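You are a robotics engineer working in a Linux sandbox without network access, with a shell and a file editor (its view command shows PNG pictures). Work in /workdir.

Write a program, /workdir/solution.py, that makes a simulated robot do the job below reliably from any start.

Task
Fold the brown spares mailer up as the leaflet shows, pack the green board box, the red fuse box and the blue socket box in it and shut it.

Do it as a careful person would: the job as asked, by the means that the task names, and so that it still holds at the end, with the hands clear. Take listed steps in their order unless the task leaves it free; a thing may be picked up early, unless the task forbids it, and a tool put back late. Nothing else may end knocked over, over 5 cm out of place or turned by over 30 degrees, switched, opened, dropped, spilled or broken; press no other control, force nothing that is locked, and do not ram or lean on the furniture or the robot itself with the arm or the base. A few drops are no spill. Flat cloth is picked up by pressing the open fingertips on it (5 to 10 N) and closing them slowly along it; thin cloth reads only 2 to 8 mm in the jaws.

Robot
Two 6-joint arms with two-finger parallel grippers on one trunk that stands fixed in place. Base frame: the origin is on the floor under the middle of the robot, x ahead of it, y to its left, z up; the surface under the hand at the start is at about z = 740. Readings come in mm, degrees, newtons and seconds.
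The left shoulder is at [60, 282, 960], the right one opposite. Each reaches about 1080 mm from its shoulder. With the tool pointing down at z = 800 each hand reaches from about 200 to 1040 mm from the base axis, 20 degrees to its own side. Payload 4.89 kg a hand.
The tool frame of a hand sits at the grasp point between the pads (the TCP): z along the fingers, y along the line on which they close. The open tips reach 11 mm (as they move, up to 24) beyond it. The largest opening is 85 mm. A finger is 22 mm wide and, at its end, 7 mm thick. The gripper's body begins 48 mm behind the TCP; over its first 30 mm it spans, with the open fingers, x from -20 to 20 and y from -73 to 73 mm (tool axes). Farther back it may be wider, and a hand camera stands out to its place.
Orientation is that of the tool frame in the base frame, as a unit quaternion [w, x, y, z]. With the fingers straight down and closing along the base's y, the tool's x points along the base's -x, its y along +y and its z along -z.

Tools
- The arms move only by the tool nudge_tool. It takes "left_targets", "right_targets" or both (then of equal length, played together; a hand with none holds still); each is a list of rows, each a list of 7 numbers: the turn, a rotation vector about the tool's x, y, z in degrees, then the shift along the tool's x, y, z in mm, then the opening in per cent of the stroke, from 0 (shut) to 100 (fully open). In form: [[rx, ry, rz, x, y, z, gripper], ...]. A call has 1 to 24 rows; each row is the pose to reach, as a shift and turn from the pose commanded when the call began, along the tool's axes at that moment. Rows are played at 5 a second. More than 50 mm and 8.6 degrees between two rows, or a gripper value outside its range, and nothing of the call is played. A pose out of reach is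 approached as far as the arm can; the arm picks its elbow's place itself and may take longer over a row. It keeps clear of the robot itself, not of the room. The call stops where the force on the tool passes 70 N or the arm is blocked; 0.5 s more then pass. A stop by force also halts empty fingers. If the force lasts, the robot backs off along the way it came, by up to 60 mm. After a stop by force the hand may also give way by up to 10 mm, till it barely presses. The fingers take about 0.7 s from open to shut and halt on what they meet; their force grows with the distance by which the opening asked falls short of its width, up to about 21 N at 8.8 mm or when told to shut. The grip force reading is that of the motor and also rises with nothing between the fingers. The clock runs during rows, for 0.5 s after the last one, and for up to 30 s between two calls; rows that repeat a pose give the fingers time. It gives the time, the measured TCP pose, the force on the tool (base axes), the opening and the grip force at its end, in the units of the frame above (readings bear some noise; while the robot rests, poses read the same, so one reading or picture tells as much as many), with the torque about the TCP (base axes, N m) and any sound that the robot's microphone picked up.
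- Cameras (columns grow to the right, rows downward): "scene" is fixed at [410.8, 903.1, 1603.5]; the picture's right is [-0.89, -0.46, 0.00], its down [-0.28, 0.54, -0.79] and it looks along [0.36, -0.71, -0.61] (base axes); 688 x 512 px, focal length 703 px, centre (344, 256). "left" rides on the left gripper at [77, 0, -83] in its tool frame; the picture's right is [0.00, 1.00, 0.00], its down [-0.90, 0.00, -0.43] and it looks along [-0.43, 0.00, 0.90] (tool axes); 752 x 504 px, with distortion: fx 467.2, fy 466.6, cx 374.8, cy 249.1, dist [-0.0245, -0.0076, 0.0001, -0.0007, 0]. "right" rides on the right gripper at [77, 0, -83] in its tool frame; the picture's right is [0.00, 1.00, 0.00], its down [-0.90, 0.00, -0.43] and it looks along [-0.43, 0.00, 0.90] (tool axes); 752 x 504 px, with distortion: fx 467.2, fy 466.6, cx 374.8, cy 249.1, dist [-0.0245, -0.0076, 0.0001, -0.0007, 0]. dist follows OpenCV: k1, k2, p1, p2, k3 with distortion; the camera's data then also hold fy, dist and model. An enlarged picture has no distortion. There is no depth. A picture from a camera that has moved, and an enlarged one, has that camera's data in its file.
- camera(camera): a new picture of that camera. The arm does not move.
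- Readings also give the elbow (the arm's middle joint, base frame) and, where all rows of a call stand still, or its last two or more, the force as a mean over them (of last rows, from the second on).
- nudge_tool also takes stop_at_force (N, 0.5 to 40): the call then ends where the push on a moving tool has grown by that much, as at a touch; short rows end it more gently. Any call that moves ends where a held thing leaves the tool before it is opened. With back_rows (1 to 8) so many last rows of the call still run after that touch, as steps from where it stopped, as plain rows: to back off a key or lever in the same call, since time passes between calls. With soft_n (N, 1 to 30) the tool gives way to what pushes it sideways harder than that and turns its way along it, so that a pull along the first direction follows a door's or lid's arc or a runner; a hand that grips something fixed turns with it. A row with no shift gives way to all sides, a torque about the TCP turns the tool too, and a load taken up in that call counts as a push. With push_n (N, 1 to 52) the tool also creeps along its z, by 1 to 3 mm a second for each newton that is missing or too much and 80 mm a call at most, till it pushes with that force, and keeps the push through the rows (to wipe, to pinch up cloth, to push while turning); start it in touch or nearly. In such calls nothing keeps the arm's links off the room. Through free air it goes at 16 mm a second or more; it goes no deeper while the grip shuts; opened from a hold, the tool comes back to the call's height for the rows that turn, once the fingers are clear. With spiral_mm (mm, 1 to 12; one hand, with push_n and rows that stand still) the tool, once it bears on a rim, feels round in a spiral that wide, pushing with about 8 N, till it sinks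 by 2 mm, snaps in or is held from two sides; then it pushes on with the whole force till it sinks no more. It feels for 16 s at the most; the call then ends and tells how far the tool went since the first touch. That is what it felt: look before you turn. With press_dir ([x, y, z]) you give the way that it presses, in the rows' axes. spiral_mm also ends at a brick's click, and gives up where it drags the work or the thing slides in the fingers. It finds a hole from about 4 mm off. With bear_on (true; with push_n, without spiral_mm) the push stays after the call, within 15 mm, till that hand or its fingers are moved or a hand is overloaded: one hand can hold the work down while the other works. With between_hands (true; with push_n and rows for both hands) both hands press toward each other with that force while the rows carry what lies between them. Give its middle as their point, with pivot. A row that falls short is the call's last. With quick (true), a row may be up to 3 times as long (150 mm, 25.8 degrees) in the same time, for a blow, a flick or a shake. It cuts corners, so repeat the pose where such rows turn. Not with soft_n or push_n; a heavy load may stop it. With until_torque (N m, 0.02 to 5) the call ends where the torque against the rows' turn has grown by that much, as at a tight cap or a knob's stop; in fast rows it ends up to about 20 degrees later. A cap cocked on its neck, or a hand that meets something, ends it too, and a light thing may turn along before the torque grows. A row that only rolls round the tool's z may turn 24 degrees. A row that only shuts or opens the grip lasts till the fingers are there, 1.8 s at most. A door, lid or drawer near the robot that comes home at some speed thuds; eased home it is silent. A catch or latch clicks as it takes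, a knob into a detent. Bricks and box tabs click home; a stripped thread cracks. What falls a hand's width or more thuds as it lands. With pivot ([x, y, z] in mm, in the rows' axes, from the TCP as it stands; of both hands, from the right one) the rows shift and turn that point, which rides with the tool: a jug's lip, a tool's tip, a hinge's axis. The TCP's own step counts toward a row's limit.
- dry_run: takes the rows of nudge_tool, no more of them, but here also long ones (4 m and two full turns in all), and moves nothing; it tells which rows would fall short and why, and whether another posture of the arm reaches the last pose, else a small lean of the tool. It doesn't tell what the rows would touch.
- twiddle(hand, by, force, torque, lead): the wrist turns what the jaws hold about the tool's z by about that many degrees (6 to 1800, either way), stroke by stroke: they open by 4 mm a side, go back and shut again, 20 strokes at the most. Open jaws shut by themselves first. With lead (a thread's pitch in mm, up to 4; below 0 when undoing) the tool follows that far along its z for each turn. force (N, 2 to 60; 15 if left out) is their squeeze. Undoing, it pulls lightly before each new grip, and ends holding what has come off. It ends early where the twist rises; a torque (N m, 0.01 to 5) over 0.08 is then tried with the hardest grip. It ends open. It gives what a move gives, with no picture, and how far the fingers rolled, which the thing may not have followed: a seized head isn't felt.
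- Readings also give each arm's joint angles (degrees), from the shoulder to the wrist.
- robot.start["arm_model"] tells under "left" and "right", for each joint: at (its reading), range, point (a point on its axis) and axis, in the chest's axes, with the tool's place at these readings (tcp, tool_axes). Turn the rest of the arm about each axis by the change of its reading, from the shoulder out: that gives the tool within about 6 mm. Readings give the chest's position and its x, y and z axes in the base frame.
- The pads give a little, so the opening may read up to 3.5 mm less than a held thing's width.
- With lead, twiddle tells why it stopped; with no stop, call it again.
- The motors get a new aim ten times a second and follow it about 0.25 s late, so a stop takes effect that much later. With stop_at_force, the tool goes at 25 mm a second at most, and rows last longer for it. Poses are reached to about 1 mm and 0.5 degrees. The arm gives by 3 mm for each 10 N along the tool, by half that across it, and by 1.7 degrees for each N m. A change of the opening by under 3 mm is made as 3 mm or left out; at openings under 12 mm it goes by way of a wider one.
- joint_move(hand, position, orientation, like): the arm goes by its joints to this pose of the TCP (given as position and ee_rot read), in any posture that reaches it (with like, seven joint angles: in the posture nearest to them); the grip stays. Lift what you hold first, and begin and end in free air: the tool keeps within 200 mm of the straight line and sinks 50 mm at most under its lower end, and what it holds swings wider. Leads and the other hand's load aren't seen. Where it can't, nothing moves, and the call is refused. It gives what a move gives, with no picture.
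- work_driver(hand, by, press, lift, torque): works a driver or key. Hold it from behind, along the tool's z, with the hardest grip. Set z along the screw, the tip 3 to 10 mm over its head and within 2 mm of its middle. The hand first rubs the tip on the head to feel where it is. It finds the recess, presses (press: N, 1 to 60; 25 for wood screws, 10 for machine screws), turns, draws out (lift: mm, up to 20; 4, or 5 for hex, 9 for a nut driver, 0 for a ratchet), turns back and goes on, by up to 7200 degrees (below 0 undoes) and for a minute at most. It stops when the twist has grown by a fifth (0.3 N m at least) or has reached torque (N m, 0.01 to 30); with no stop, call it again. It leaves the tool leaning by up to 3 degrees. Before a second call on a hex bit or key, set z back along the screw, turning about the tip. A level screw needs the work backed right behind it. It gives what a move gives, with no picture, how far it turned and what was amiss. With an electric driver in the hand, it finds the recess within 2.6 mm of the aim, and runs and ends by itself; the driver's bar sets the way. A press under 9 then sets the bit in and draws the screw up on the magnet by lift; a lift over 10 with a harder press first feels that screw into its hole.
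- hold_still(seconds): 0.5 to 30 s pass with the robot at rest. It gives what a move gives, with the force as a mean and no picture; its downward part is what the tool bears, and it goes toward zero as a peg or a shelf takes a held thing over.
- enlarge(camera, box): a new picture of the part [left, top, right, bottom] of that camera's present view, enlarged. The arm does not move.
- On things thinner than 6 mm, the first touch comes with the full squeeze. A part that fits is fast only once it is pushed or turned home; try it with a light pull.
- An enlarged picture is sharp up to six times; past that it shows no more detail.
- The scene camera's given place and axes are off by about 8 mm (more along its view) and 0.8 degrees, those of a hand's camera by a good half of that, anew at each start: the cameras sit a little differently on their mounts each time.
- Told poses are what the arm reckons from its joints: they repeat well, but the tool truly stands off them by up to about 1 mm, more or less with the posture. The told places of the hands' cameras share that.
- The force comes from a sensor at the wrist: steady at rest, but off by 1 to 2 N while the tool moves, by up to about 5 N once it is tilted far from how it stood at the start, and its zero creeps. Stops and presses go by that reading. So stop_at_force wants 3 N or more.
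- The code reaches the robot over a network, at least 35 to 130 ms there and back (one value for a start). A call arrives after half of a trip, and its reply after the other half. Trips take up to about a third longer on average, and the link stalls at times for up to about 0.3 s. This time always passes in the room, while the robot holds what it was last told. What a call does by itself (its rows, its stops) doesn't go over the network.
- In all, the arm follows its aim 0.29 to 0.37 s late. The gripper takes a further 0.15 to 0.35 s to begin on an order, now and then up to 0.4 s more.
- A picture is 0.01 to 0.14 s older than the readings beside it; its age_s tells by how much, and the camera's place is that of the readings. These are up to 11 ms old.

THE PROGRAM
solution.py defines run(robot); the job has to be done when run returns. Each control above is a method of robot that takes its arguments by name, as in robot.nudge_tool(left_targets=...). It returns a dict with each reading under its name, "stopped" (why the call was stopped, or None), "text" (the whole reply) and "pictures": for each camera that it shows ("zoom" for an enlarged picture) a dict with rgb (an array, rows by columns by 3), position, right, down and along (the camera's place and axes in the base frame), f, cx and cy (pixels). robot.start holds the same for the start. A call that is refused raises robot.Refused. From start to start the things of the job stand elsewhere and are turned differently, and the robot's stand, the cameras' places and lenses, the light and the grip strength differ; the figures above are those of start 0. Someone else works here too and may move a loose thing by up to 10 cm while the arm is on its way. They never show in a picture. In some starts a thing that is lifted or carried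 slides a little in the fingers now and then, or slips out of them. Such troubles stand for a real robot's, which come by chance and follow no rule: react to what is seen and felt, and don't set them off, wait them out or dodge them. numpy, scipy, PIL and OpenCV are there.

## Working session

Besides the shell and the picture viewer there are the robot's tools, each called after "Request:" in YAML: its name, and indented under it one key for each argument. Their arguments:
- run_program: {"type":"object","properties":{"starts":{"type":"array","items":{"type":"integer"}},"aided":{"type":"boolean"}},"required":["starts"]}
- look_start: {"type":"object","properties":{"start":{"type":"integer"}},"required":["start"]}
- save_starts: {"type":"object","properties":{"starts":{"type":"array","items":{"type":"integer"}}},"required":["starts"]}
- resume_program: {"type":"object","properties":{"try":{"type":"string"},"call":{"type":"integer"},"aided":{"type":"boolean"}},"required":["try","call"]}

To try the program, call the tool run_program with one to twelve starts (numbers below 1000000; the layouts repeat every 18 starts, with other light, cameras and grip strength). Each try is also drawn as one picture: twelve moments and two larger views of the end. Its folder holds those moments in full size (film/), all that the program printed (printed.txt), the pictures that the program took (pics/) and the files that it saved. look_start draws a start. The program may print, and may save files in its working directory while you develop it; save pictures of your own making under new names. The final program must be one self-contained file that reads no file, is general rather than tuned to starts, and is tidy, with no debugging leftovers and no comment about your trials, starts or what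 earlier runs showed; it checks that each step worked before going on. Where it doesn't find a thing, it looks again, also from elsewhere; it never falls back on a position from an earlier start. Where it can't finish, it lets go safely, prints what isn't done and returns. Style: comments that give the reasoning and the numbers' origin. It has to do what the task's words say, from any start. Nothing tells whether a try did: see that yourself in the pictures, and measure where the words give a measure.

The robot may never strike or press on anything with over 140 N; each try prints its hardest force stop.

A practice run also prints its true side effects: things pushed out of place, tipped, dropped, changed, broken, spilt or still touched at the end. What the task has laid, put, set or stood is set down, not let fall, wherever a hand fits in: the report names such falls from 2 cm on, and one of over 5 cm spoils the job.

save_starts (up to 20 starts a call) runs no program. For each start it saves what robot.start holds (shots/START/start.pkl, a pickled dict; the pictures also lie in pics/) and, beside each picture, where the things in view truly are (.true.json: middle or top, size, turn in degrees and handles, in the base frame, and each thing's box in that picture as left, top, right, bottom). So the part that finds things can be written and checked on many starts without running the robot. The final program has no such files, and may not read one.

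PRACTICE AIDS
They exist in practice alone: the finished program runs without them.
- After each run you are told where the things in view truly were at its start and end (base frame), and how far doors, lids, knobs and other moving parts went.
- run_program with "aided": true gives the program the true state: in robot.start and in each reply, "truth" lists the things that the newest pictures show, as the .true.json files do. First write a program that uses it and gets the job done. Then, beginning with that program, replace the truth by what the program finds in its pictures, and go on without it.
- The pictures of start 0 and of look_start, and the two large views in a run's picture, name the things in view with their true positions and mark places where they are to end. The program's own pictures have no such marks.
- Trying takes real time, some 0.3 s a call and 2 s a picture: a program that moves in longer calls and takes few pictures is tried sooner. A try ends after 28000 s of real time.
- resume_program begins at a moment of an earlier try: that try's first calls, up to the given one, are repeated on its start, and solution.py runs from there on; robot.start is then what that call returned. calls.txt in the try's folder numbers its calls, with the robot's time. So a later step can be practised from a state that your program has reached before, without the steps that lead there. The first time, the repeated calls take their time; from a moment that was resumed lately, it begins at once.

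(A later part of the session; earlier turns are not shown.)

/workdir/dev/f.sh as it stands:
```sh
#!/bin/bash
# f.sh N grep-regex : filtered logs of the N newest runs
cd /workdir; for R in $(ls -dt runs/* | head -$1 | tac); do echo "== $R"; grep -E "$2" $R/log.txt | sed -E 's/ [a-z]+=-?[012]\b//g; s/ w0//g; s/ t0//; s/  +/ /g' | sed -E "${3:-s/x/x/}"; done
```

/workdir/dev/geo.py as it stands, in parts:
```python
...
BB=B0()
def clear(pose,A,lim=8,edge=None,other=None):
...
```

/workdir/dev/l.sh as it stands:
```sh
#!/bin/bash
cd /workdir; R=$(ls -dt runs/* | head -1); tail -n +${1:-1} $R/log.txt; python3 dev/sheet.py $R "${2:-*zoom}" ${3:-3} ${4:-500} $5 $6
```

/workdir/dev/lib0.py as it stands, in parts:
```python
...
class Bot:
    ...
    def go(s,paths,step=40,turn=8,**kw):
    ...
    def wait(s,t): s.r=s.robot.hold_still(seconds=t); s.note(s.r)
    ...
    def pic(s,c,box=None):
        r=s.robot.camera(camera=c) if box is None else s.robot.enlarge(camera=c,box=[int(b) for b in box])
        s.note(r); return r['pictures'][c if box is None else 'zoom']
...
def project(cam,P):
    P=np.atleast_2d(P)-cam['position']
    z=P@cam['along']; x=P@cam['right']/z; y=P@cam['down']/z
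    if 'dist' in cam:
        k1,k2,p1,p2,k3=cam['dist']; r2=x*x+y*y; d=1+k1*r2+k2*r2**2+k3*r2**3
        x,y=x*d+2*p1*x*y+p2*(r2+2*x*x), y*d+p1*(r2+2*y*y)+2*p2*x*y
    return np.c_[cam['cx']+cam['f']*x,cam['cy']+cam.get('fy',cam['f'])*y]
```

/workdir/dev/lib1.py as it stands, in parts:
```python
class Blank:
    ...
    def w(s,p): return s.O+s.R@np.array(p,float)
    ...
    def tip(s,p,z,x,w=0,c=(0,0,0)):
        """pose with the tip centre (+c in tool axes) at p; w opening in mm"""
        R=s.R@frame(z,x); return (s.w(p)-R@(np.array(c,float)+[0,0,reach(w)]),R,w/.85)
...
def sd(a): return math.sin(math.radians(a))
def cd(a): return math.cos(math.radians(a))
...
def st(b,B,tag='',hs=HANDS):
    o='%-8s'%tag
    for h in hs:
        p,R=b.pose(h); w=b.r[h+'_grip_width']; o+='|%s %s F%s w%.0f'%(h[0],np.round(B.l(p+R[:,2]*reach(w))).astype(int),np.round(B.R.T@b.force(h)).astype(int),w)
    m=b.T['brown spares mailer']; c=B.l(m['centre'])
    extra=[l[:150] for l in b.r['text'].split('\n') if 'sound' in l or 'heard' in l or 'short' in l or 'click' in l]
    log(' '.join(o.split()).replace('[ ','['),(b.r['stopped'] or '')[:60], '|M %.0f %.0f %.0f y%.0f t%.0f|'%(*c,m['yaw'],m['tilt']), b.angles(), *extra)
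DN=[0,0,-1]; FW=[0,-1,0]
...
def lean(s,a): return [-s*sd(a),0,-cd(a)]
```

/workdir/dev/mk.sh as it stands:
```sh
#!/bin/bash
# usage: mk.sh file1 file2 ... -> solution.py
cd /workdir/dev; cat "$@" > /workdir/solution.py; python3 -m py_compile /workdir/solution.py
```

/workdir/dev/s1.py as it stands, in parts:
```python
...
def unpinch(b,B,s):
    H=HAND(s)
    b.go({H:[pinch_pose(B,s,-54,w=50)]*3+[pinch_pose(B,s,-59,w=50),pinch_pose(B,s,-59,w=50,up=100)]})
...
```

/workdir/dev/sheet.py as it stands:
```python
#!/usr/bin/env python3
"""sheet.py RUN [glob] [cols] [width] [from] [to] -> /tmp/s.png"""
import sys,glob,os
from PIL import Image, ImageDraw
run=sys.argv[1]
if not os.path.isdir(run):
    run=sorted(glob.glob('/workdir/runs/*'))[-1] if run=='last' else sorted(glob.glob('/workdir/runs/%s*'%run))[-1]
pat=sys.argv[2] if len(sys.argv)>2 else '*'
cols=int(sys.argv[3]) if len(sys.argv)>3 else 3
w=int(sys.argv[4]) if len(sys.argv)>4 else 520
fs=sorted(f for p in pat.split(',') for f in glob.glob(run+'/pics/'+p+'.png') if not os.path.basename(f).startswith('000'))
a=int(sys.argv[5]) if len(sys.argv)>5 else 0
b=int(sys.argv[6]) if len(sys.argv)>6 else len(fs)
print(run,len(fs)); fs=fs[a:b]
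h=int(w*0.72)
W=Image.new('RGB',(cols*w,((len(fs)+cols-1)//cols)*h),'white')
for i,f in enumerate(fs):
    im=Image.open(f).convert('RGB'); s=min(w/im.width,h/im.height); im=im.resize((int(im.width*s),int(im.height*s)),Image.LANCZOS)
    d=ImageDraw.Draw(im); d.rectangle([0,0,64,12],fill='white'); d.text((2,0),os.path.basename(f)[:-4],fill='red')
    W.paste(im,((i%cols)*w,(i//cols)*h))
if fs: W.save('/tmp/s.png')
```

```bash
cd /workdir/dev; cat geo.py util.py
```

```text
import sys,os,numpy as np,math,cv2
exec(open('/workdir/dev/lib0.py').read())
exec(open('/workdir/dev/lib1.py').read().replace("open('log.txt','w')","sys.stdout"))
from scipy.spatial import ConvexHull
def rect(x0,x1,y0,y1): return [(x0,y0),(x1,y0),(x1,y1),(x0,y1)]
def sym(p): return p+[(-x,y) for x,y in p[::-1]]
EAR=[(90,57.5),(138,57),(140.5,60),(140.5,98),(115,112),(91,113)]
WING=[(82,117.5),(97,121),(110,130),(122,143),(135,164),(135,195),(82,213)]
PAN={'base':(None,None,None,rect(-93,93,-54,54)),
 'fw':('base',(0,-54),(-1,0,0),rect(-90.5,90.5,-115,-54)),
 'bw':('base',(0,54),(1,0,0),rect(-90.5,90.5,54,115)),
 'lid':('bw',(0,115),(1,0,0),rect(-82.5,82.5,115,219.7)),
 'tf':('lid',(0,219.7),(1,0,0),sym([(78.5,219.7),(78.5,256),(72.6,270),(58.5,276)]))}
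for s,n in ((1,'r'),(-1,'l')):
    M=lambda p,e=1:[(s*x,e*y) for x,y in p]; ax=(0,-s,0)
    PAN[n+'fe']=('fw',(s*90,0),ax,M(EAR,-1)); PAN[n+'be']=('bw',(s*90,0),ax,M(EAR))
    PAN[n+'ow']=('base',(s*93,0),ax,M(rect(93,154.3,-55,55)))
    PAN[n+'wt']=(n+'ow',(s*154.3,0),ax,M(rect(154.3,161.1,-54,54)))
    PAN[n+'iw']=(n+'wt',(s*161.1,0),ax,M([(161.1,-52.5),(221,-49),(221,49),(161.1,52.5)]))
    PAN[n+'lw']=('lid',(s*82,0),ax,M(WING))
def frames(A):
    F={}
    for k,(par,o,ax,poly) in PAN.items():
        if par is None: F[k]=(np.eye(3),np.zeros(3)); continue
        R0,t0=F[par]; o=np.array([*o,1.5]); R=rot(ax,A.get(k,0))
        F[k]=(R0@R,R0@(o-R@o)+t0)
    return F
PTS={}
for k,v in PAN.items():
    poly=np.array(v[3],np.float32); lo=poly.min(0); hi=poly.max(0)
    g=[(x,y) for x in np.arange(lo[0],hi[0],2.5) for y in np.arange(lo[1],hi[1],2.5) if cv2.pointPolygonTest(poly,(x,y),False)>0]
    for a,b_ in zip(poly,np.roll(poly,1,0)): g+=list(np.linspace(a,b_,int(np.linalg.norm(a-b_)/1.5)+2))
    PTS[k]=np.c_[np.array(g),np.full(len(g),1.5)]
def pieces(w):
    t=reach(w); P={}; a=w/2; o=w/85
    def ex(yh,x,sg): return [(sx*x,sg*y,t-h) for y,h in yh for sx in(1,-1)]
    for sg,n in ((1,'+'),(-1,'-')):
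        P['pad'+n]=ex([(a,0),(a+6.5,0),(a+6.5,37),(a,37)],11,sg)
        P['back'+n]=ex([(a+6,6.5),(a+13,6.5),(a+13,45),(a+6,45)],11,sg)
        P['foll'+n]=ex([(a+6,37),(a+18,34),(a+33,45),(a+33,56),(a+6,56)],13.5,sg)
        P['link'+n]=ex([(a+6,52),(a+33,52),(63+12*o,82-(24-t)),(63+12*o,100-(24-t)),(10,110-(24-t))],19.5,sg)
    P['palm']=[(x,y,24-h) for x in(-19.5,19.5) for y,h in((20,74),(-20,74),(42,122),(-42,122))]
    P['body']=[(37.5*cd(q),37.5*sd(q),24-h) for q in range(0,360,30) for h in(105,170)]
    P['wrist']=[(46*cd(q),46*sd(q),24-h) for q in range(0,360,30) for h in(170,320)]
    P['cam']=[(x,y,24-h) for x in(62,102) for y in(-20,20) for h in(100,138)]
    P['block']=[(x,y,24-h) for x in(-30,-55) for y in(-22,22) for h in(105,148)]
    return {k:np.array(v) for k,v in P.items()}
_c={}
def hulls(w):
    w=round(w)
    if w not in _c: _c[w]={k:(v,np.unique(np.round(ConvexHull(v).equations,5),axis=0)) for k,v in pieces(w).items()}
    return _c[w]
class B0(Blank):
    def __init__(s): s.R=np.eye(3); s.O=np.zeros(3)
BB=B0()
def clear(pose,A,lim=8,edge=None,other=None):
    p,R,g=pose; F=frames(A); out={}
    for n,(v,eq) in hulls(g*.85).items():
        for k,(Rk,tk) in F.items():
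            q=(PTS[k]@Rk.T+tk-p)@R; d=(q@eq[:,:3].T+eq[:,3]).max(1).min()-1.5
            if d<lim and d<out.get(k,(99,))[0]: out[k]=(d,n)
        W=v@R.T+p
        if edge is not None: W=W[W[:,1]>edge]
        if len(W) and W[:,2].min()<min(lim,out.get('table',(99,))[0]): out['table']=(W[:,2].min(),n)
        if other is not None:
            for n2,(v2,_) in hulls(other[2]*.85).items():
                V=np.array([a+(b_-a)*f for a in v2 for b_ in v2 for f in(0,.25,.5)]); q=(V@other[1].T+other[0]-p)@R
                d=(q@eq[:,:3].T+eq[:,3]).max(1).min()
                if d<min(25,out.get('other',(99,))[0]): out['other']=(d,n+'/'+n2)
    return ' '.join('%s:%s %.0f'%(k,n,d) for k,(d,n) in out.items())
import json,numpy as np,cv2,glob
exec(open('/workdir/dev/lib0.py').read())
def load(f):
    f=f[:-4] if f.endswith('.png') else f
    c={k:(np.array(v) if isinstance(v,list) else v) for k,v in json.load(open(f+'.json')).items()}
    c['rgb']=cv2.imread(f+'.png')[:,:,::-1].copy(); return c
def ortho(c,O,U,V,ur,vr,s):
    u=np.arange(ur[0],ur[1],1/s); v=np.arange(vr[1],vr[0],-1/s)
    uu,vv=np.meshgrid(u,v)
    P=np.array(O)+uu.reshape(-1,1)*np.array(U)+vv.reshape(-1,1)*np.array(V)
    m=project(c,P).astype(np.float32).reshape(len(v),len(u),2)
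    return cv2.remap(c['rgb'],m[...,0],m[...,1],cv2.INTER_CUBIC)
def grid(im,ur,vr,s,d=10,lab=2):
    im=im.copy(); o=im.copy()
    for u in range(int(np.ceil(ur[0]/d)*d),int(ur[1]),d):
        x=int(round((u-ur[0])*s)); cv2.line(o,(x,0),(x,im.shape[0]),(255,0,0) if u%(5*d)==0 else (255,255,0),1)
    for v in range(int(np.ceil(vr[0]/d)*d),int(vr[1]),d):
        y=int(round((vr[1]-v)*s)); cv2.line(o,(0,y),(im.shape[1],y),(255,0,0) if v%(5*d)==0 else (255,255,0),1)
    im=cv2.addWeighted(im,.6,o,.4,0)
    for u in range(int(np.ceil(ur[0]/d/lab)*d*lab),int(ur[1]),d*lab):
        cv2.putText(im,str(u),(int((u-ur[0])*s)-10,12),0,.4,(255,0,255),1)
    for v in range(int(np.ceil(vr[0]/d/lab)*d*lab),int(vr[1]),d*lab):
        cv2.putText(im,str(v),(0,int((vr[1]-v)*s)+4),0,.4,(255,0,255),1)
    return im
def save(im,f='/tmp/s.png'): cv2.imwrite(f,im[:,:,::-1])
```

View /workdir/start0/pics/000_scene.png

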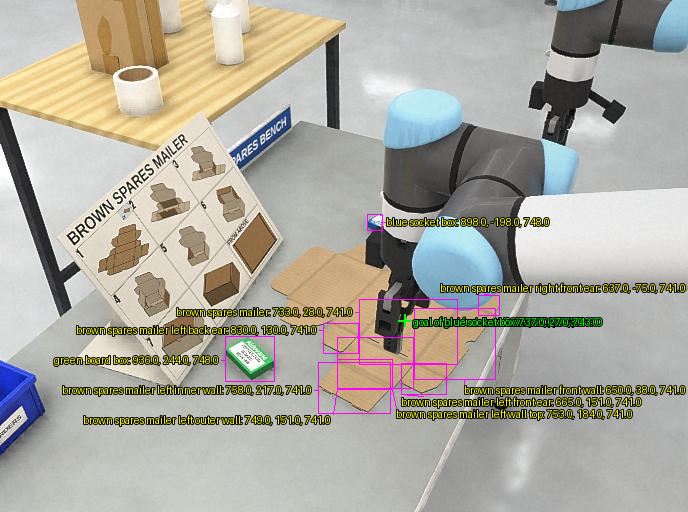

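```bash
cd /workdir; cat runs/022_start18/log.txt | cut -c1-230; ls runs/022_start18/pics; cat runs/020_start18/calls.txt | tail -30 | cut -c1-100
```

```text
['brown spares mailer', 'green board box', 'red fuse box', 'blue socket box', 'front wall', 'right front ear', 'left inner wall', 'left wall top', 'left outer wall', 'left front ear', 'left back ear', 'right back ear', 'right oute
shift |l [-165 -5 55] F[3 0 -3] w0|r [26 -54 25] F[1 -1 0] w3  |M 2 1 2 y-90 t0| bw=72 fw=90 lbe=83 lfe=89 rbe=82 rfe=88
nudge |l [-106 57 137] F[3 1 -4] w0  |M 1 1 2 y-90 t0| bw=93 fw=90 lbe=83 lfe=89 llw=1 lid=1 rbe=82 rfe=88 tf=1
back |l [-175 122 118] F[3 0 -4] w0  |M 1 1 2 y-90 t0| bw=80 fw=90 lbe=83 lfe=89 llw=1 lid=1 rbe=82 rfe=88 riw=1
under |l [-210 -47 -38] F[2 0 -3] w0|r [25 -54 25] F[1 -1 0] w3  |M 1 1 2 y-90 t0| bw=78 fw=90 lbe=83 lfe=89 lid=1 rbe=82 rfe=88
u20 |l [-203 -47 15] F[1 0 -4] w0|r [25 -53 25] F[3 -1 0] w3  |M 2 1 2 y-90 t0| bw=78 fw=90 lbe=83 lfe=89 liw=6 low=12 lwt=7 lid=1 rbe=82 rfe=88
u40 |l [-181 -37 53] F[2 0 -4] w0|r [25 -54 25] F[2 0 2] w3  |M 2 1 2 y-91 t0| bw=78 fw=90 lbe=83 lfe=89 liw=8 low=32 lwt=9 lid=1 rbe=82 rfe=88
u70 |l [-133 -10 92] F[1 0 -3] w0|r [25 -54 25] F[2 -1 1] w3  |M 2 1 2 y-90 t0| bw=78 fw=90 lbe=83 lfe=89 liw=6 llw=1 low=64 lwt=7 rbe=82 rfe=88
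u90 |l [-100 0 101] F[1 0 -3] w0|r [25 -54 25] F[1 -1 1] w3  |M 2 1 2 y-90 t0| bw=77 fw=90 lbe=88 lfe=89 liw=6 llw=1 low=83 lwt=6 rbe=82 rfe=88
r80 |l [-88 0 78] F[0 0 2] w56|r [25 -54 25] F[2 -1 0] w3  |M 2 1 2 y-90 t0| bw=77 fw=90 lbe=93 lfe=90 liw=14 llw=1 low=90 lwt=53 lid=1 rbe=82 rfe=88
r68 |l [-89 0 69] F[1 0 3] w56|r [25 -54 25] F[1 -1 0] w3  |M 2 1 2 y-90 t0| bw=77 fw=90 lbe=90 lfe=89 liw=17 llw=1 low=88 lwt=70 lid=1 rbe=82 rfe=88
r67 |l [-97 0 68] F[2 0 3] w46|r [25 -54 25] F[1 -1 0] w3  |M 2 1 2 y-90 t0| bw=78 fw=90 lbe=86 lfe=89 liw=14 llw=1 low=79 lwt=81 lid=1 rbe=82 rfe=88
r64 |l [-97 0 66] F[3 1 6] w42|r [25 -54 25] F[0 -1 1] w3  |M 2 1 2 y-90 t0| bw=78 fw=90 lbe=86 lfe=89 liw=18 llw=1 low=79 lwt=80 lid=1 rbe=82 rfe=88
r61 |l [-96 0 65] F[3 1 9] w42|r [25 -54 25] F[1 -1 0] w3  |M 1 1 2 y-90 t0| bw=78 fw=90 lbe=86 lfe=89 liw=23 llw=1 low=79 lwt=78 lid=1 rbe=82 rfe=88
r58 |l [-96 0 63] F[3 0 12] w42|r [25 -54 25] F[0 -1 0] w3  |M 1 1 2 y-90 t0| bw=78 fw=90 lbe=86 lfe=89 liw=38 llw=1 low=80 lwt=68 lid=1 rbe=82 rfe=88
r wait |l [-96 0 62] F[4 0 10] w42|r [25 -54 25] F[0 -1 0] w3  |M 1 1 2 y-90 t0| bw=78 fw=90 lbe=87 lfe=89 liw=43 llw=1 low=80 lwt=66 lid=1 rbe=82 rfe=88
c40 |l [-88 0 60] F[2 -1 7] w43|r [25 -54 25] F[0 -1 0] w3  |M 1 1 2 y-90 t0| bw=79 fw=90 lbe=87 lfe=89 liw=47 llw=1 low=80 lwt=64 lid=1 rbe=82 rfe=88
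c40 |l [-84 0 55] F[4 0 9] w45|r [25 -54 25] F[-1 0 0] w3  |M 1 1 2 y-90 t0| bw=79 fw=90 lbe=87 lfe=89 liw=56 llw=1 low=81 lwt=59 lid=1 rbe=82 rfe=88
c36 |l [-81 0 47] F[6 -1 8] w41|r [24 -54 25] F[-2 0 0] w3  |M 1 1 2 y-90 t0| bw=80 fw=90 lbe=88 lfe=89 liw=100 llw=1 low=86 lwt=34 lid=1 rbe=82 rfe=88
c30 |l [-84 0 35] F[1 0 1] w30|r [25 -54 25] F[0 -2 0] w3  |M 1 -0 2 y-90 t0| bw=80 fw=90 lbe=89 lfe=89 liw=86 llw=1 low=88 lwt=65 lid=1 rbe=82 rfe=88
c22 |l [-85 0 31] F[1 -1 2] w22|r [25 -54 25] F[-1 0 0] w3  |M 1 1 2 y-90 t0| bw=80 fw=90 lbe=89 lfe=89 liw=95 llw=1 low=89 lwt=67 lid=1 rbe=82 rfe=88
c15 |l [-88 0 28] F[3 0 2] w16|r [25 -54 25] F[-1 -1 0] w3  |M 0 0 1 y-90 t0| bw=80 fw=90 lbe=89 lfe=89 liw=103 llw=1 low=89 lwt=68 lid=1 rbe=82 rfe=88
c11 |l [-88 0 28] F[3 0 1] w12|r [25 -54 25] F[-1 -1 0] w3  |M 0 0 2 y-90 t0| bw=80 fw=90 lbe=90 lfe=90 liw=107 llw=1 low=90 lwt=68 lid=1 rbe=82 rfe=88
c9 |l [-89 0 28] F[2 0 0] w10|r [25 -54 25] F[0 -2 0] w3  |M 1 -0 2 y-90 t0| bw=81 fw=90 lbe=90 lfe=90 liw=112 llw=1 low=90 lwt=68 lid=1 rbe=82 rfe=88
c9 |l [-89 0 18] F[2 0 0] w18|r [25 -54 25] F[1 -1 0] w3 stopped in row 4 (left hand): the held thing left the tool;  |M 1 -0 2 y-90 t0| bw=81 fw=90 lbe=90 lfe=90 liw=109 llw=1 low=90 lwt=66 lid=1 rbe=82 rfe=88
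c9 |l [-89 0 9] F[1 0 2] w9|r [25 -54 25] F[1 -2 0] w3  |M 1 -0 2 y-90 t0| bw=82 fw=90 lbe=90 lfe=90 liw=113 llw=1 low=90 lwt=67 lid=1 rbe=82 rfe=88
c0 |l [-89 0 9] F[1 0 3] w9|r [25 -54 25] F[2 -2 -1] w3  |M 1 -0 2 y-90 t0| bw=82 fw=90 lbe=90 lfe=90 liw=113 llw=1 low=90 lwt=67 lid=1 rbe=82 rfe=88
open |l [-89 0 10] F[1 0 -1] w26|r [25 -54 25] F[1 -1 0] w3  |M 1 -0 2 y-90 t0| bw=82 fw=90 lbe=89 lfe=90 liw=105 llw=1 low=89 lwt=66 lid=1 rbe=82 rfe=88
up |l [-90 0 101] F[0 0 -1] w40|r [25 -54 25] F[2 -1 0] w3  |M 1 -0 2 y-90 t0| bw=80 fw=90 lbe=83 lfe=89 liw=66 llw=1 low=51 lwt=43 lid=1 rbe=82 rfe=88
end |l [-345 -151 288] F[0 0 -1] w40|r [74 -59 112] F[1 -2 0] w50  |M 1 1 1 y-90 t0| bw=79 fw=80 lfe=89 liw=66 lid=1 rbe=82 rfe=88 riw=1 tf=1
086_scene.json
086_scene.png
124_scene.json
124_scene.png
125_zoom.json
125_zoom.png
57 165.3 s nudge_tool
58 167.2 s nudge_tool
59 170.2 s nudge_tool
60 172.3 s nudge_tool
61 177.9 s hold_still
62 181.0 s nudge_tool
63 181.1 s camera
64 182.3 s nudge_tool
65 185.8 s nudge_tool
66 187.6 s nudge_tool
67 189.4 s nudge_tool
68 191.5 s nudge_tool
69 193.2 s nudge_tool
70 195.1 s nudge_tool
71 196.9 s nudge_tool
72 198.2 s nudge_tool
73 199.5 s nudge_tool
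74 201.2 s nudge_tool
75 203.0 s nudge_tool
76 204.9 s nudge_tool
77 207.0 s nudge_tool
78 208.3 s nudge_tool
79 210.2 s nudge_tool
80 211.6 s nudge_tool
81 215.0 s nudge_tool
82 216.3 s nudge_tool
83 218.4 s nudge_tool
84 221.0 s nudge_tool
85 221.1 s camera
86 221.2 s enlarge
```

```bash
cd /workdir; tail -48 runs/022_start18/calls.txt | cut -c1-60 | paste - - - ; cat > /tmp/t.py <<'E'
exec(open('/workdir/dev/geo.py').read())
A=dict(bw=90,fw=90,lbe=90,lfe=90,rbe=82,rfe=88,low=90,lwt=67,liw=113)
Pp=BB.tip([-89.6,0,28],DN,FW,9)
for az in (0,10,20,30):
  for ln in (45,58):
    for x in (40,60,75):
      p=BB.tip([x,55.5+11,45],[-sd(ln)*cd(az),-sd(ln)*sd(az),-cd(ln)],[sd(az),-cd(az),0]); print(az,ln,x,clear(p,A,other=Pp))
print(clear(Pp,A))
E
python3 /tmp/t.py
```

```text
50 143.9 s nudge_tool	51 147.6 s nudge_tool	52 149.5 s nudge_tool
53 151.4 s nudge_tool	54 154.3 s nudge_tool	55 156.4 s nudge_tool
56 162.0 s hold_still	57 165.3 s nudge_tool	58 167.2 s nudge_tool
59 170.2 s nudge_tool	60 172.3 s nudge_tool	61 177.9 s hold_still
62 181.0 s nudge_tool	63 181.1 s camera	64 182.3 s nudge_tool
65 185.3 s nudge_tool	66 187.8 s nudge_tool	67 190.9 s nudge_tool
68 195.4 s nudge_tool	69 198.0 s nudge_tool	70 199.8 s nudge_tool
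71 201.9 s nudge_tool	72 203.6 s nudge_tool	73 205.4 s nudge_tool
74 207.2 s nudge_tool	75 208.3 s nudge_tool	76 209.4 s nudge_tool
77 210.9 s nudge_tool	78 211.8 s nudge_tool	79 212.8 s nudge_tool
80 217.4 s hold_still	81 218.9 s nudge_tool	82 220.8 s nudge_tool
83 222.7 s nudge_tool	84 224.0 s nudge_tool	85 225.3 s nudge_tool
86 227.1 s nudge_tool	87 228.2 s nudge_tool	88 229.7 s nudge_tool
89 231.7 s nudge_tool	90 233.2 s nudge_tool	91 234.7 s nudge_tool
92 235.9 s nudge_tool	93 237.3 s nudge_tool	94 239.4 s nudge_tool
95 241.9 s nudge_tool	96 242.0 s camera	97 242.1 s enlarge
0 45 40 bw:foll- -3 lid:link+ -9 rlw:body -26 tf:link+ 4 rbe:foll- -2
0 45 60 bw:pad+ -0 lid:link+ -9 rlw:body -18 rbe:back- 1
0 45 75 bw:pad+ -0 lid:foll+ -0 rbe:back- 1 rlw:link+ -9
0 58 40 bw:foll- -3 lid:link+ -9 rlw:body -18 rbe:foll- -2
0 58 60 bw:pad+ -0 lid:foll+ -3 rbe:back- 1 rlw:link+ -9
0 58 75 bw:pad+ -0 lid:back+ -0 rbe:back- 1 rlw:link+ -9
10 45 40 bw:back+ -1 lid:link+ -5 rlw:body -11 tf:link+ 4 rbe:link- 6
10 45 60 bw:back+ -1 lid:link+ -5 rbe:foll- 4 rlw:body -10
10 45 75 bw:back+ -1 lid:back+ -0 rbe:back- 3 rlw:link+ -5
10 58 40 bw:pad+ -0 lid:link+ -3 rlw:body -8 rbe:link- 2
10 58 60 bw:pad+ -0 lid:back+ 0 rbe:foll- 5 rlw:link+ -3
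10 58 75 bw:pad+ -0 lid:back+ 0 rbe:back- 3 rlw:link+ -3
20 45 40 bw:back+ -1 lid:link+ -2 tf:link+ 4 rlw:body 1
20 45 60 bw:back+ -1 lid:link+ -2 rlw:link+ -2 rbe:foll- 8
20 45 75 bw:back+ -1 lid:back+ -0 rbe:back- 5 rlw:link+ -2
20 58 40 bw:back+ -0 lid:back+ 1 rlw:body 5
20 58 60 bw:back+ -0 lid:back+ 1 rlw:link+ 1
20 58 75 bw:back+ -0 lid:back+ 1 rbe:back- 5 rlw:link+ 1
30 45 40 bw:back+ -1 lid:back+ 0 tf:link+ 6 rlw:cam 2
30 45 60 bw:back+ -1 lid:back+ 0 rlw:link+ 1
30 45 75 bw:back+ -1 lid:back+ 0 rbe:pad- 6 rlw:link+ 1
30 58 40 bw:pad+ -0 lid:back+ 1 rlw:cam 2
30 58 60 bw:pad+ -0 lid:back+ 1 rlw:link+ 6
30 58 75 bw:pad+ -0 lid:back+ 1 rbe:pad- 6 rlw:back+ 3
lfe:pad+ 3 lbe:pad+ 3 low:pad+ -0 lwt:pad+ -0 liw:pad- 0 lid:block -2 tf:block -2 llw:block -2
```

```bash
cd /workdir/dev; cat > m.py <<'E'
def run(robot):
    b=Bot(robot); b.grip['right']=0; b.grip['left']=0; b.pic('scene'); B=Blank(b); st(b,B,'start')
    unpinch(b,B,1); st(b,B,'unp')
    def bk(x,y,z,az=30,ln=58): return B.tip([x,y,z],[-sd(ln)*cd(az),-sd(ln)*sd(az),-cd(ln)],[sd(az),-cd(az),0])
    b.go({'right':[B.tip([200,-40,120],lean(1,45),FW),bk(220,110,90),bk(120,100,45),bk(60,90,45)]}); st(b,B,'behind')
    for y in (76,72,69,66,64):
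        b.go({'right':[bk(60,y,45)]},step=3); st(b,B,'y%d'%y)
    b.wait(2); st(b,B,'w')
    def T(x,y,z,ln=45,w=0):
        s=-1; zz=np.array(lean(s,ln)); out=np.array([s*cd(ln),0,-sd(ln)])
        return B.tip(np.array([s*x,y,z])+out*w/2,zz,FW,w)
    b.go({'left':[T(83,0,9,0,14)]*3}); st(b,B,'ease')
    b.go({'left':[T(83,0,30,0,14)]},step=5); st(b,B,'up')
    b.go({'left':[T(89.6,0,30,0,0)]*4}); st(b,B,'close')
    b.go({'left':[T(89.6,0,15,0,0)]},step=3); st(b,B,'drag')
    b.go({'left':[T(77,0,15,0,25)]*4}); st(b,B,'open')
    b.go({'left':[T(70,0,100,0,40)]}); st(b,B,'up')
E
./mk.sh lib0.py lib1.py s1.py m.py
```

```text
(no output)
```

Request:
resume_program:
  try: "022_start18"
  call: 91
  aided: true

```text
start 18: the program ran to its end; ended at 260 s after 15 calls; force stops 0; side effects: wj mailer left side is still touched; wj mailer left inner is still touched; wj mailer right dust is still touched; picture: runs/023_start18/film.png
truly, at the start (base frame, mm): brown spares mailer middle [733.0, 28.0, 741.0], turned -97.0 degrees; green board box middle [936.0, 244.0, 748.0], turned 158.0 degrees; brown spares mailer inside top [737.0, 27.0, 743.0], turned -97.0 degrees; red fuse box middle [762.0, -258.0, 748.0], turned -60.0 degrees; blue socket box middle [898.0, -198.0, 748.0], turned -15.0 degrees; brown spares mailer right front ear middle [637.0, -75.0, 741.0], turned to -0.0 degrees (shut 90.0, open 0.0); brown spares mailer right inner wall middle [709.0, -162.0, 741.0], turned to 0.0 degrees (shut 90.0, open 0.0); brown spares mailer right wall top middle [713.0, -129.0, 741.0], turned to 0.0 degrees (shut 90.0, open 0.0); brown spares mailer right outer wall middle [718.0, -96.0, 741.0], turned to -0.0 degrees (shut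 90.0, open 0.0); brown spares mailer front wall middle [650.0, 38.0, 741.0], turned to 0.0 degrees (shut 90.0, open 0.0); brown spares mailer left front ear middle [665.0, 151.0, 741.0], turned to -0.0 degrees (shut 90.0, open 0.0); brown spares mailer left inner wall middle [758.0, 217.0, 741.0], turned to 0.0 degrees (shut 90.0, open 0.0); brown spares mailer left wall top middle [753.0, 184.0, 741.0], turned to 0.0 degrees (shut 90.0, open 0.0); brown spares mailer right back ear middle [801.0, -96.0, 741.0], turned to 0.0 degrees (shut 90.0, open 0.0); brown spares mailer left outer wall middle [749.0, 151.0, 741.0], turned to -0.0 degrees (shut 90.0, open 0.0); brown spares mailer left back ear middle [830.0, 130.0, 741.0], turned to 0.0 degrees (shut 90.0, open 0.0)
truly, at the end (base frame, mm): brown spares mailer middle [578.0, 26.0, 796.0], turned -100.0 degrees; green board box middle [936.0, 244.0, 748.0], turned 158.0 degrees; brown spares mailer inside top [582.0, 25.0, 796.0], turned -100.0 degrees; blue socket box middle [898.0, -198.0, 748.0], turned -15.0 degrees; brown spares mailer left inner wall middle [605.0, 84.0, 851.0], turned to 85.0 degrees (shut 90.0, open 0.0); brown spares mailer left wall top middle [615.0, 103.0, 872.0], turned to 53.5 degrees (shut 90.0, open 0.0); brown spares mailer left outer wall middle [604.0, 111.0, 843.0], turned to 85.7 degrees (shut 90.0, open 0.0); brown spares mailer left front ear middle [573.0, 109.0, 855.0], turned to 88.7 degrees (shut 90.0, open 0.0); brown spares mailer left back ear middle [634.0, 103.0, 830.0], turned to 88.7 degrees (shut 90.0, open 0.0); brown spares mailer right lid wing middle [659.0, -108.0, 855.0], turned to 0.1 degrees (shut 90.0, open 0.0); brown spares mailer right back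 ear middle [604.0, -74.0, 794.0], turned to 82.0 degrees (shut 90.0, open 0.0); brown spares mailer back wall middle [641.0, 14.0, 803.0], turned to 84.1 degrees (shut 90.0, open 0.0); brown spares mailer left lid wing middle [693.0, 94.0, 896.0], turned to 1.0 degrees (shut 90.0, open 0.0); brown spares mailer front wall middle [535.0, 24.0, 845.0], turned to 84.0 degrees (shut 90.0, open 0.0); brown spares mailer lid middle [676.0, -7.0, 875.0], turned to 0.7 degrees (shut 90.0, open 0.0); brown spares mailer right outer wall middle [557.0, -94.0, 773.0], turned to 1.9 degrees (shut 90.0, open 0.0)
truly, parts that move: brown spares mailer right front ear turns from 90 (shut) to 0 (open) degrees: -0 at the start, -0 to 88.4 on the way, 88.4 at the end; brown spares mailer right inner wall turns from 90 (shut) to 0 (open) degrees: 0 at the start, 0 to 0.8 on the way, 0.8 at the end; brown spares mailer right wall top turns from 90 (shut) to 0 (open) degrees: 0 at the start, -0.3 to 0 on the way, -0.3 at the end; brown spares mailer right outer wall turns from 90 (shut) to 0 (open) degrees: -0 at the start, -0 to 1.9 on the way, 1.9 at the end; brown spares mailer front wall turns from 90 (shut) to 0 (open) degrees: 0 at the start, 0 to 90.2 on the way, 84 at the end; brown spares mailer left front ear turns from 90 (shut) to 0 (open) degrees: -0 at the start, -0 to 90.1 on the way, 88.7 at the end; brown spares mailer left inner wall turns from 90 (shut) to 0 (open) degrees: 0 at the start, 0 to 112.8 on the way, 85 at the end; brown spares mailer left wall top turns from 90 (shut) to 0 (open) degrees: 0 at the start, 0 to 81.1 on the way, 53.5 at the end
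```

```bash
cd /workdir; dev/f.sh 1 . 
```

```text
== runs/023_start18
start |l [-90 0 8] F[1 0 3] w9|r [24 -54 25] F[2 -2 -1] w3 |M 0 0 2 y-90| bw=82 fw=90 lbe=90 lfe=90 liw=113 low=90 lwt=67 rbe=82 rfe=88
unp |l [-90 0 8] F[0 -1 3] w9|r [75 -59 112] F[1 -1 -1] w50 |M 0 0 2 y-90| bw=82 fw=90 lbe=90 lfe=90 liw=113 low=90 lwt=67 rbe=82 rfe=88
behind |l [-91 0 8] F[1 -1 4] w9|r [61 90 45] F[1 -4 -1] |M -1 0 2 y-90| bw=82 fw=90 lbe=90 lfe=90 liw=113 low=90 lwt=67 rbe=82
y76 |l [-91 0 8] F[0 1 3] w9|r [60 76 45] F[1 -4 -1] |M -1 0 2 y-90| bw=82 fw=90 lbe=90 lfe=90 liw=113 low=90 lwt=67 rbe=82
y72 |l [-91 0 8] F[0 0 3] w9|r [60 73 45] F[2 -2 -1] |M -1 0 2 y-90| bw=82 fw=90 lbe=90 lfe=90 liw=113 low=90 lwt=67 rbe=82
y69 |l [-91 -1 8] F[0 -1 3] w9|r [61 70 45] F[2 -1 -1] |M -1 -2 2 y-91| bw=82 fw=90 lbe=90 lfe=90 liw=112 low=90 lwt=68 rbe=82
y66 |l [-91 -1 8] F[0 -2 3] w10|r [61 67 46] F[2 -1 -1] |M -1 -3 2 y-91| bw=83 fw=90 lbe=90 lfe=90 liw=112 low=90 lwt=68 rbe=82
y64 |l [-91 -1 8] F[0 -2 4] w10|r [60 65 45] F[2 -1 -1] |M -1 -3 2 y-91| bw=85 fw=90 lbe=90 lfe=90 liw=112 low=90 lwt=68 rbe=82
w |l [-91 -1 8] F[0 -2 3] w10|r [60 64 45] F[1 -2 -1] |M -1 -3 2 y-91| bw=86 fw=90 lbe=90 lfe=90 liw=112 low=90 lwt=68 rbe=82
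ease |l [-90 0 8] F[1 0 0] w15|r [60 64 45] F[0 -3 -1] |M -3 -3 1 y-92| bw=86 fw=90 lbe=90 lfe=90 liw=107 low=90 lwt=68 rbe=82
up |l [-90 0 29] F[0 0 -1] w15|r [60 64 45] F[1 -3 -1] |M -4 -3 15 y-92 t5| bw=85 fw=90 lbe=90 lfe=90 liw=107 low=90 lwt=68 rbe=82
close |l [-90 0 29] F[-1 -2 0] w10|r [60 65 45] F[1 -2 -1] |M -0 -2 21 y-91| bw=85 fw=90 lbe=90 lfe=90 liw=111 low=90 lwt=69 rbe=82
drag |l [-90 0 14] F[0 -2 1] w10|r [60 65 45] F[1 -2 -2] |M 1 -3 9 y-91 t1| bw=85 fw=89 lbe=90 lfe=90 liw=110 low=90 lwt=70 rbe=82
open |l [-91 0 15] F[0 0 0] w26|r [60 64 45] F[1 -3 -1] |M -8 -3 2 y-92| bw=84 fw=84 lbe=89 lfe=89 liw=99 low=89 lwt=64 rbe=82
up |l [-91 0 100] F[0 0 -1] w40|r [60 64 45] F[1 -3 -1] |M -22 -23 56 y-100 t25| bw=84 fw=84 lbe=89 lfe=89 liw=85 low=86 lwt=54 rbe=82
```

```bash
cd /workdir; cat > /tmp/t.py <<'E'
exec(open('/workdir/dev/geo.py').read())
A=dict(bw=84,fw=90,lbe=90,lfe=90,rbe=82,rfe=88,low=90,lwt=67,liw=113)
Pp=BB.tip([-89.6,0,8],DN,FW,9)
for az in (0,-15,-30):
  for ln in (45,55):
      p=BB.tip([-85,-42,70],[-sd(ln)*cd(az),-sd(ln)*sd(az),-cd(ln)],[sd(az),-cd(az),0]); print(az,ln,clear(p,A,other=Pp))
E
python3 /tmp/t.py
cd /workdir/dev; cat > m.py <<'E'
def run(robot):
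    b=Bot(robot); b.grip['right']=0; b.grip['left']=0; b.pic('scene'); B=Blank(b); st(b,B,'start')
    unpinch(b,B,1); st(b,B,'unp')
    def bk(x,y,z,az=30,ln=58): return B.tip([x,y,z],[-sd(ln)*cd(az),-sd(ln)*sd(az),-cd(ln)],[sd(az),-cd(az),0])
    b.go({'right':[B.tip([200,-40,120],lean(1,45),FW),bk(220,110,90),bk(120,100,45),bk(60,90,45)]})
    b.go({'right':[bk(60,60,45)]},step=3); b.wait(2); st(b,B,'pushed')
    b.go({'right':[bk(60,90,45),bk(120,100,45),bk(220,110,90),B.tip([200,-40,140],lean(1,45),FW),B.tip([0,-20,90],lean(1,30),FW)]}); st(b,B,'look')
    c=b.pic('right'); u=project(c,B.w([-88,0,10]))[0]; b.pic('right',[u[0]-130,u[1]-90,u[0]+130,u[1]+90])
    b.go({'right':[bk(-40,-42,100,-15,45),bk(-84,-42,80,-15,45)]})
    for z in (72,69,67,65,63,61,59,57):
        b.go({'right':[bk(-84,-42,z,-15,45)]},step=2); st(b,B,'z%d'%z)
    b.go({'right':[bk(-84,-42,80,-15,45)]}); st(b,B,'rel')
    def T(x,y,z,ln=45,w=0):
        s=-1; zz=np.array(lean(s,ln)); out=np.array([s*cd(ln),0,-sd(ln)])
        return B.tip(np.array([s*x,y,z])+out*w/2,zz,FW,w)
    b.go({'left':[T(77,0,10,0,25)]*4}); st(b,B,'open')
E
./mk.sh lib0.py lib1.py s1.py m.py
```

```text
0 45 fw:back- 1 lwt:pad+ 3 liw:pad+ 3 other:link+/wrist -5
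0 55 fw:back- -0 lwt:pad+ 3 liw:pad+ 3 other:foll+/body 0
-15 45 fw:back- 1 lfe:pad+ 7 low:pad+ 7 lwt:pad- 1 liw:pad- 1 other:link+/cam -4
-15 55 fw:back- -1 lfe:pad+ 6 low:pad+ 6 lwt:pad- -0 liw:pad- 0 other:foll+/cam 2
-30 45 fw:back- 1 lfe:pad- 4 low:pad+ 4 lwt:pad- -1 liw:pad- -1 other:link+/cam -10
-30 55 fw:back- -1 lfe:pad- 3 low:pad- 3 lwt:pad- -2 liw:pad- -2 other:foll+/cam -4
```

Request:
resume_program:
  try: "022_start18"
  call: 91
  aided: true

```text
start 18: the program ran to its end; ended at 266 s after 19 calls; force stops 0; side effects: wj mailer left side is still touched; wj mailer left inner is still touched; picture: runs/024_start18/film.png
truly, at the start (base frame, mm): brown spares mailer middle [733.0, 28.0, 741.0], turned -97.0 degrees; green board box middle [936.0, 244.0, 748.0], turned 158.0 degrees; brown spares mailer inside top [737.0, 27.0, 743.0], turned -97.0 degrees; red fuse box middle [762.0, -258.0, 748.0], turned -60.0 degrees; blue socket box middle [898.0, -198.0, 748.0], turned -15.0 degrees; brown spares mailer right front ear middle [637.0, -75.0, 741.0], turned to -0.0 degrees (shut 90.0, open 0.0); brown spares mailer right inner wall middle [709.0, -162.0, 741.0], turned to 0.0 degrees (shut 90.0, open 0.0); brown spares mailer right wall top middle [713.0, -129.0, 741.0], turned to 0.0 degrees (shut 90.0, open 0.0); brown spares mailer right outer wall middle [718.0, -96.0, 741.0], turned to -0.0 degrees (shut 90.0, open 0.0); brown spares mailer front wall middle [650.0, 38.0, 741.0], turned to 0.0 degrees (shut 90.0, open 0.0); brown spares mailer left front ear middle [665.0, 151.0, 741.0], turned to -0.0 degrees (shut 90.0, open 0.0); brown spares mailer left inner wall middle [758.0, 217.0, 741.0],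 turned to 0.0 degrees (shut 90.0, open 0.0); brown spares mailer left wall top middle [753.0, 184.0, 741.0], turned to 0.0 degrees (shut 90.0, open 0.0); brown spares mailer right back ear middle [801.0, -96.0, 741.0], turned to 0.0 degrees (shut 90.0, open 0.0); brown spares mailer left outer wall middle [749.0, 151.0, 741.0], turned to -0.0 degrees (shut 90.0, open 0.0); brown spares mailer left back ear middle [830.0, 130.0, 741.0], turned to 0.0 degrees (shut 90.0, open 0.0)
truly, at the end (base frame, mm): brown spares mailer middle [600.0, 11.0, 742.0], turned -90.0 degrees; green board box middle [936.0, 244.0, 748.0], turned 158.0 degrees; brown spares mailer inside top [604.0, 11.0, 743.0], turned -90.0 degrees; red fuse box middle [762.0, -258.0, 748.0], turned -60.0 degrees; blue socket box middle [898.0, -198.0, 748.0], turned -15.0 degrees; brown spares mailer left inner wall middle [600.0, 91.0, 777.0], turned to 98.7 degrees (shut 90.0, open 0.0); brown spares mailer left outer wall middle [601.0, 105.0, 772.0], turned to 88.8 degrees (shut 90.0, open 0.0); brown spares mailer left wall top middle [601.0, 103.0, 804.0], turned to 64.8 degrees (shut 90.0, open 0.0); brown spares mailer left back ear middle [635.0, 101.0, 773.0], turned to 89.3 degrees (shut 90.0, open 0.0); brown spares mailer left front ear middle [566.0, 102.0, 773.0], turned to 89.3 degrees (shut 90.0, open 0.0); brown spares mailer front wall middle [542.0, 12.0, 771.0], turned to 82.8 degrees (shut 90.0, open 0.0); brown spares mailer back wall middle [658.0, 11.0, 772.0], turned to 82.8 degrees (shut 90.0, open 0.0); brown spares mailer left lid wing middle [669.0, 115.0, 854.0], turned to 0.7 degrees (shut 90.0, open 0.0); brown spares mailer lid middle [669.0, 11.0, 854.0], turned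 to -0.5 degrees (shut 90.0, open 0.0); brown spares mailer right front ear middle [565.0, -79.0, 773.0], turned to 88.4 degrees (shut 90.0, open 0.0); brown spares mailer tuck flap middle [679.0, 11.0, 933.0], turned to 1.3 degrees (shut 90.0, open 0.0)
truly, parts that move: brown spares mailer right front ear turns from 90 (shut) to 0 (open) degrees: -0 at the start, -0 to 88.4 on the way, 88.4 at the end; brown spares mailer right inner wall turns from 90 (shut) to 0 (open) degrees: 0 at the start, 0 to 0 on the way, 0 at the end; brown spares mailer right wall top turns from 90 (shut) to 0 (open) degrees: 0 at the start, 0 to 0 on the way, 0 at the end; brown spares mailer right outer wall turns from 90 (shut) to 0 (open) degrees: -0 at the start, -0 to 0.2 on the way, 0.2 at the end; brown spares mailer front wall turns from 90 (shut) to 0 (open) degrees: 0 at the start, 0 to 89.8 on the way, 82.8 at the end; brown spares mailer left front ear turns from 90 (shut) to 0 (open) degrees: -0 at the start, -0 to 89.6 on the way, 89.3 at the end; brown spares mailer left inner wall turns from 90 (shut) to 0 (open) degrees: 0 at the start, 0 to 112.8 on the way, 98.7 at the end; brown spares mailer left wall top turns from 90 (shut) to 0 (open) degrees: 0 at the start, 0 to 68.5 on the way, 64.8 at the end
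```

```bash
cd /workdir; dev/f.sh 1 . ; dev/l.sh 100 '*' 2 600
```

```text
== runs/024_start18
start |l [-90 0 8] F[1 0 3] w9|r [24 -54 25] F[2 -2 -1] w3 |M 0 0 2 y-90| bw=82 fw=90 lbe=90 lfe=90 liw=113 low=90 lwt=67 rbe=82 rfe=88
unp |l [-90 0 8] F[0 0 3] w9|r [75 -59 112] F[1 -1 -1] w50 |M 0 0 2 y-90| bw=82 fw=90 lbe=90 lfe=90 liw=113 low=90 lwt=67 rbe=82 rfe=88
pushed |l [-91 -1 8] F[-1 -3 3] w10|r [61 61 45] F[2 0 -1] |M -0 -3 1 y-91| bw=90 fw=90 lbe=90 lfe=90 liw=112 low=90 lwt=68 rbe=82
look |l [-91 0 8] F[-1 -1 4] w9|r [1 -20 90] F[1 -1 0] |M -1 0 2 y-90| bw=90 fw=90 lbe=90 lfe=90 liw=112 low=90 lwt=68 rfe=88
z72 |l [-91 0 8] F[0 -3 10] w9|r [-84 -42 72] F[2 -1 0] |M -1 0 2 y-90| bw=90 fw=90 lbe=90 lfe=90 liw=112 low=90 lwt=68 rfe=88
z69 |l [-91 0 8] F[1 1 2] w9|r [-84 -42 69] F[2 -1 0] |M -1 0 2 y-90| bw=90 fw=90 lbe=90 lfe=90 liw=112 low=90 lwt=68 rfe=88
z67 |l [-91 0 8] F[1 1 1] w9|r [-84 -42 66] F[2 -1 0] |M -1 0 2 y-90| bw=90 fw=90 lbe=90 lfe=90 liw=112 low=90 lwt=68 rfe=88
z65 |l [-91 0 8] F[0 -1 4] w9|r [-84 -42 65] F[2 -1 0] |M -1 0 2 y-90| bw=90 fw=90 lbe=90 lfe=90 liw=112 low=90 lwt=68 rfe=88
z63 |l [-91 0 8] F[0 0 3] w9|r [-84 -42 64] F[2 -1 4] |M -1 0 2 y-90| bw=90 fw=90 lbe=90 lfe=90 liw=112 low=90 lwt=68 rfe=88
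z61 |l [-91 0 8] F[0 -1 3] w9|r [-84 -42 64] F[2 -2 6] |M -1 0 2 y-90| bw=90 fw=90 lbe=90 lfe=90 liw=112 low=90 lwt=68 rfe=88
z59 |l [-91 0 8] F[0 0 2] w9|r [-84 -42 63] F[2 -2 8] |M -1 0 2 y-90| bw=90 fw=89 lbe=90 lfe=90 liw=112 low=90 lwt=68 rfe=88
z57 |l [-91 0 8] F[0 0 2] w9|r [-84 -42 63] F[2 -3 12] |M -1 0 2 y-90| bw=90 fw=89 lbe=90 lfe=90 liw=112 low=90 lwt=68 rfe=88
rel |l [-91 0 8] F[0 1 2] w9|r [-83 -42 79] F[2 -1 0] |M -1 0 2 y-90| bw=90 fw=89 lbe=90 lfe=90 liw=112 low=90 lwt=68 rfe=88
open |l [-90 0 9] F[0 0 0] w26|r [-83 -42 80] F[2 -1 0] |M -7 -1 2 y-90| bw=83 fw=83 lbe=89 lfe=89 liw=99 low=89 lwt=65 rfe=88
runs/024_start18 3
```

View /tmp/s.png

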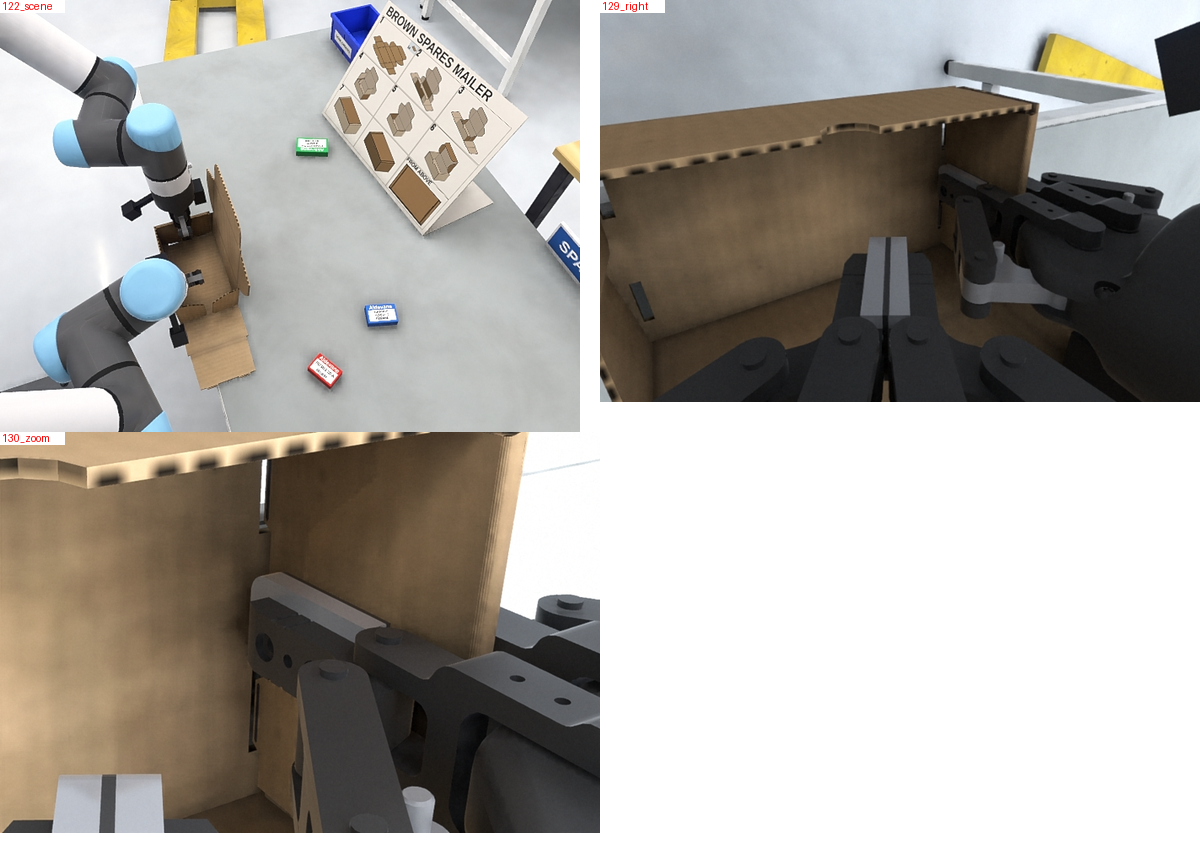

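```bash
cd /workdir; python3 -c "
import cv2
im=cv2.imread('runs/024_start18/pics/130_zoom.png'); print(im.shape)
h,w=im.shape[:2]; c=im[int(h*.5):int(h*.95),int(w*.33):int(w*.62)]
c=cv2.resize(c,None,fx=3,fy=3,interpolation=cv2.INTER_CUBIC); c=((c/255.)**.6*255).astype('uint8'); cv2.imwrite('/tmp/s.png',cv2.rotate(c,cv2.ROTATE_90_COUNTERCLOCKWISE))"
```

```text
(503, 752, 3)
```

View /tmp/s.png

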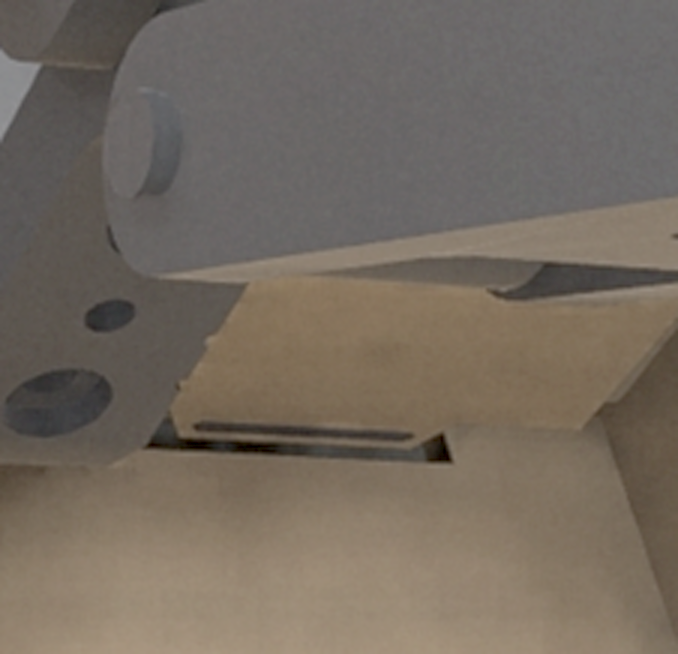

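```bash
cd /workdir
cd /workdir/dev; cat > m.py <<'E'
def run(robot):
    b=Bot(robot); b.grip['right']=0; b.grip['left']=0; b.pic('scene'); B=Blank(b); st(b,B,'start')
    def T(x,y,z,ln=45,w=0):
        s=-1; zz=np.array(lean(s,ln)); out=np.array([s*cd(ln),0,-sd(ln)])
        return B.tip(np.array([s*x,y,z])+out*w/2,zz,FW,w)
    b.go({'left':[T(89.6,0,28,0,0)]*4}); st(b,B,'close')
    unpinch(b,B,1); st(b,B,'unp')
    def bk(x,y,z,az=30,ln=58): return B.tip([x,y,z],[-sd(ln)*cd(az),-sd(ln)*sd(az),-cd(ln)],[sd(az),-cd(az),0])
    b.go({'right':[B.tip([200,-40,120],lean(1,45),FW),bk(220,110,90),bk(120,100,45),bk(60,90,45)]})
    b.go({'right':[bk(60,60,45)]},step=3); b.wait(2); st(b,B,'pushed')
    b.go({'right':[bk(60,90,45)]}); st(b,B,'off')
    for z in (24,20,16,12,8,4):
        b.go({'left':[T(89.6,0,z,0,0)]},step=2); st(b,B,'drag%d'%z,['left'])
    b.go({'left':[T(77,0,10,0,25)]*4}); st(b,B,'open')
E
./mk.sh lib0.py lib1.py s1.py m.py
```

```text
(no output)
```

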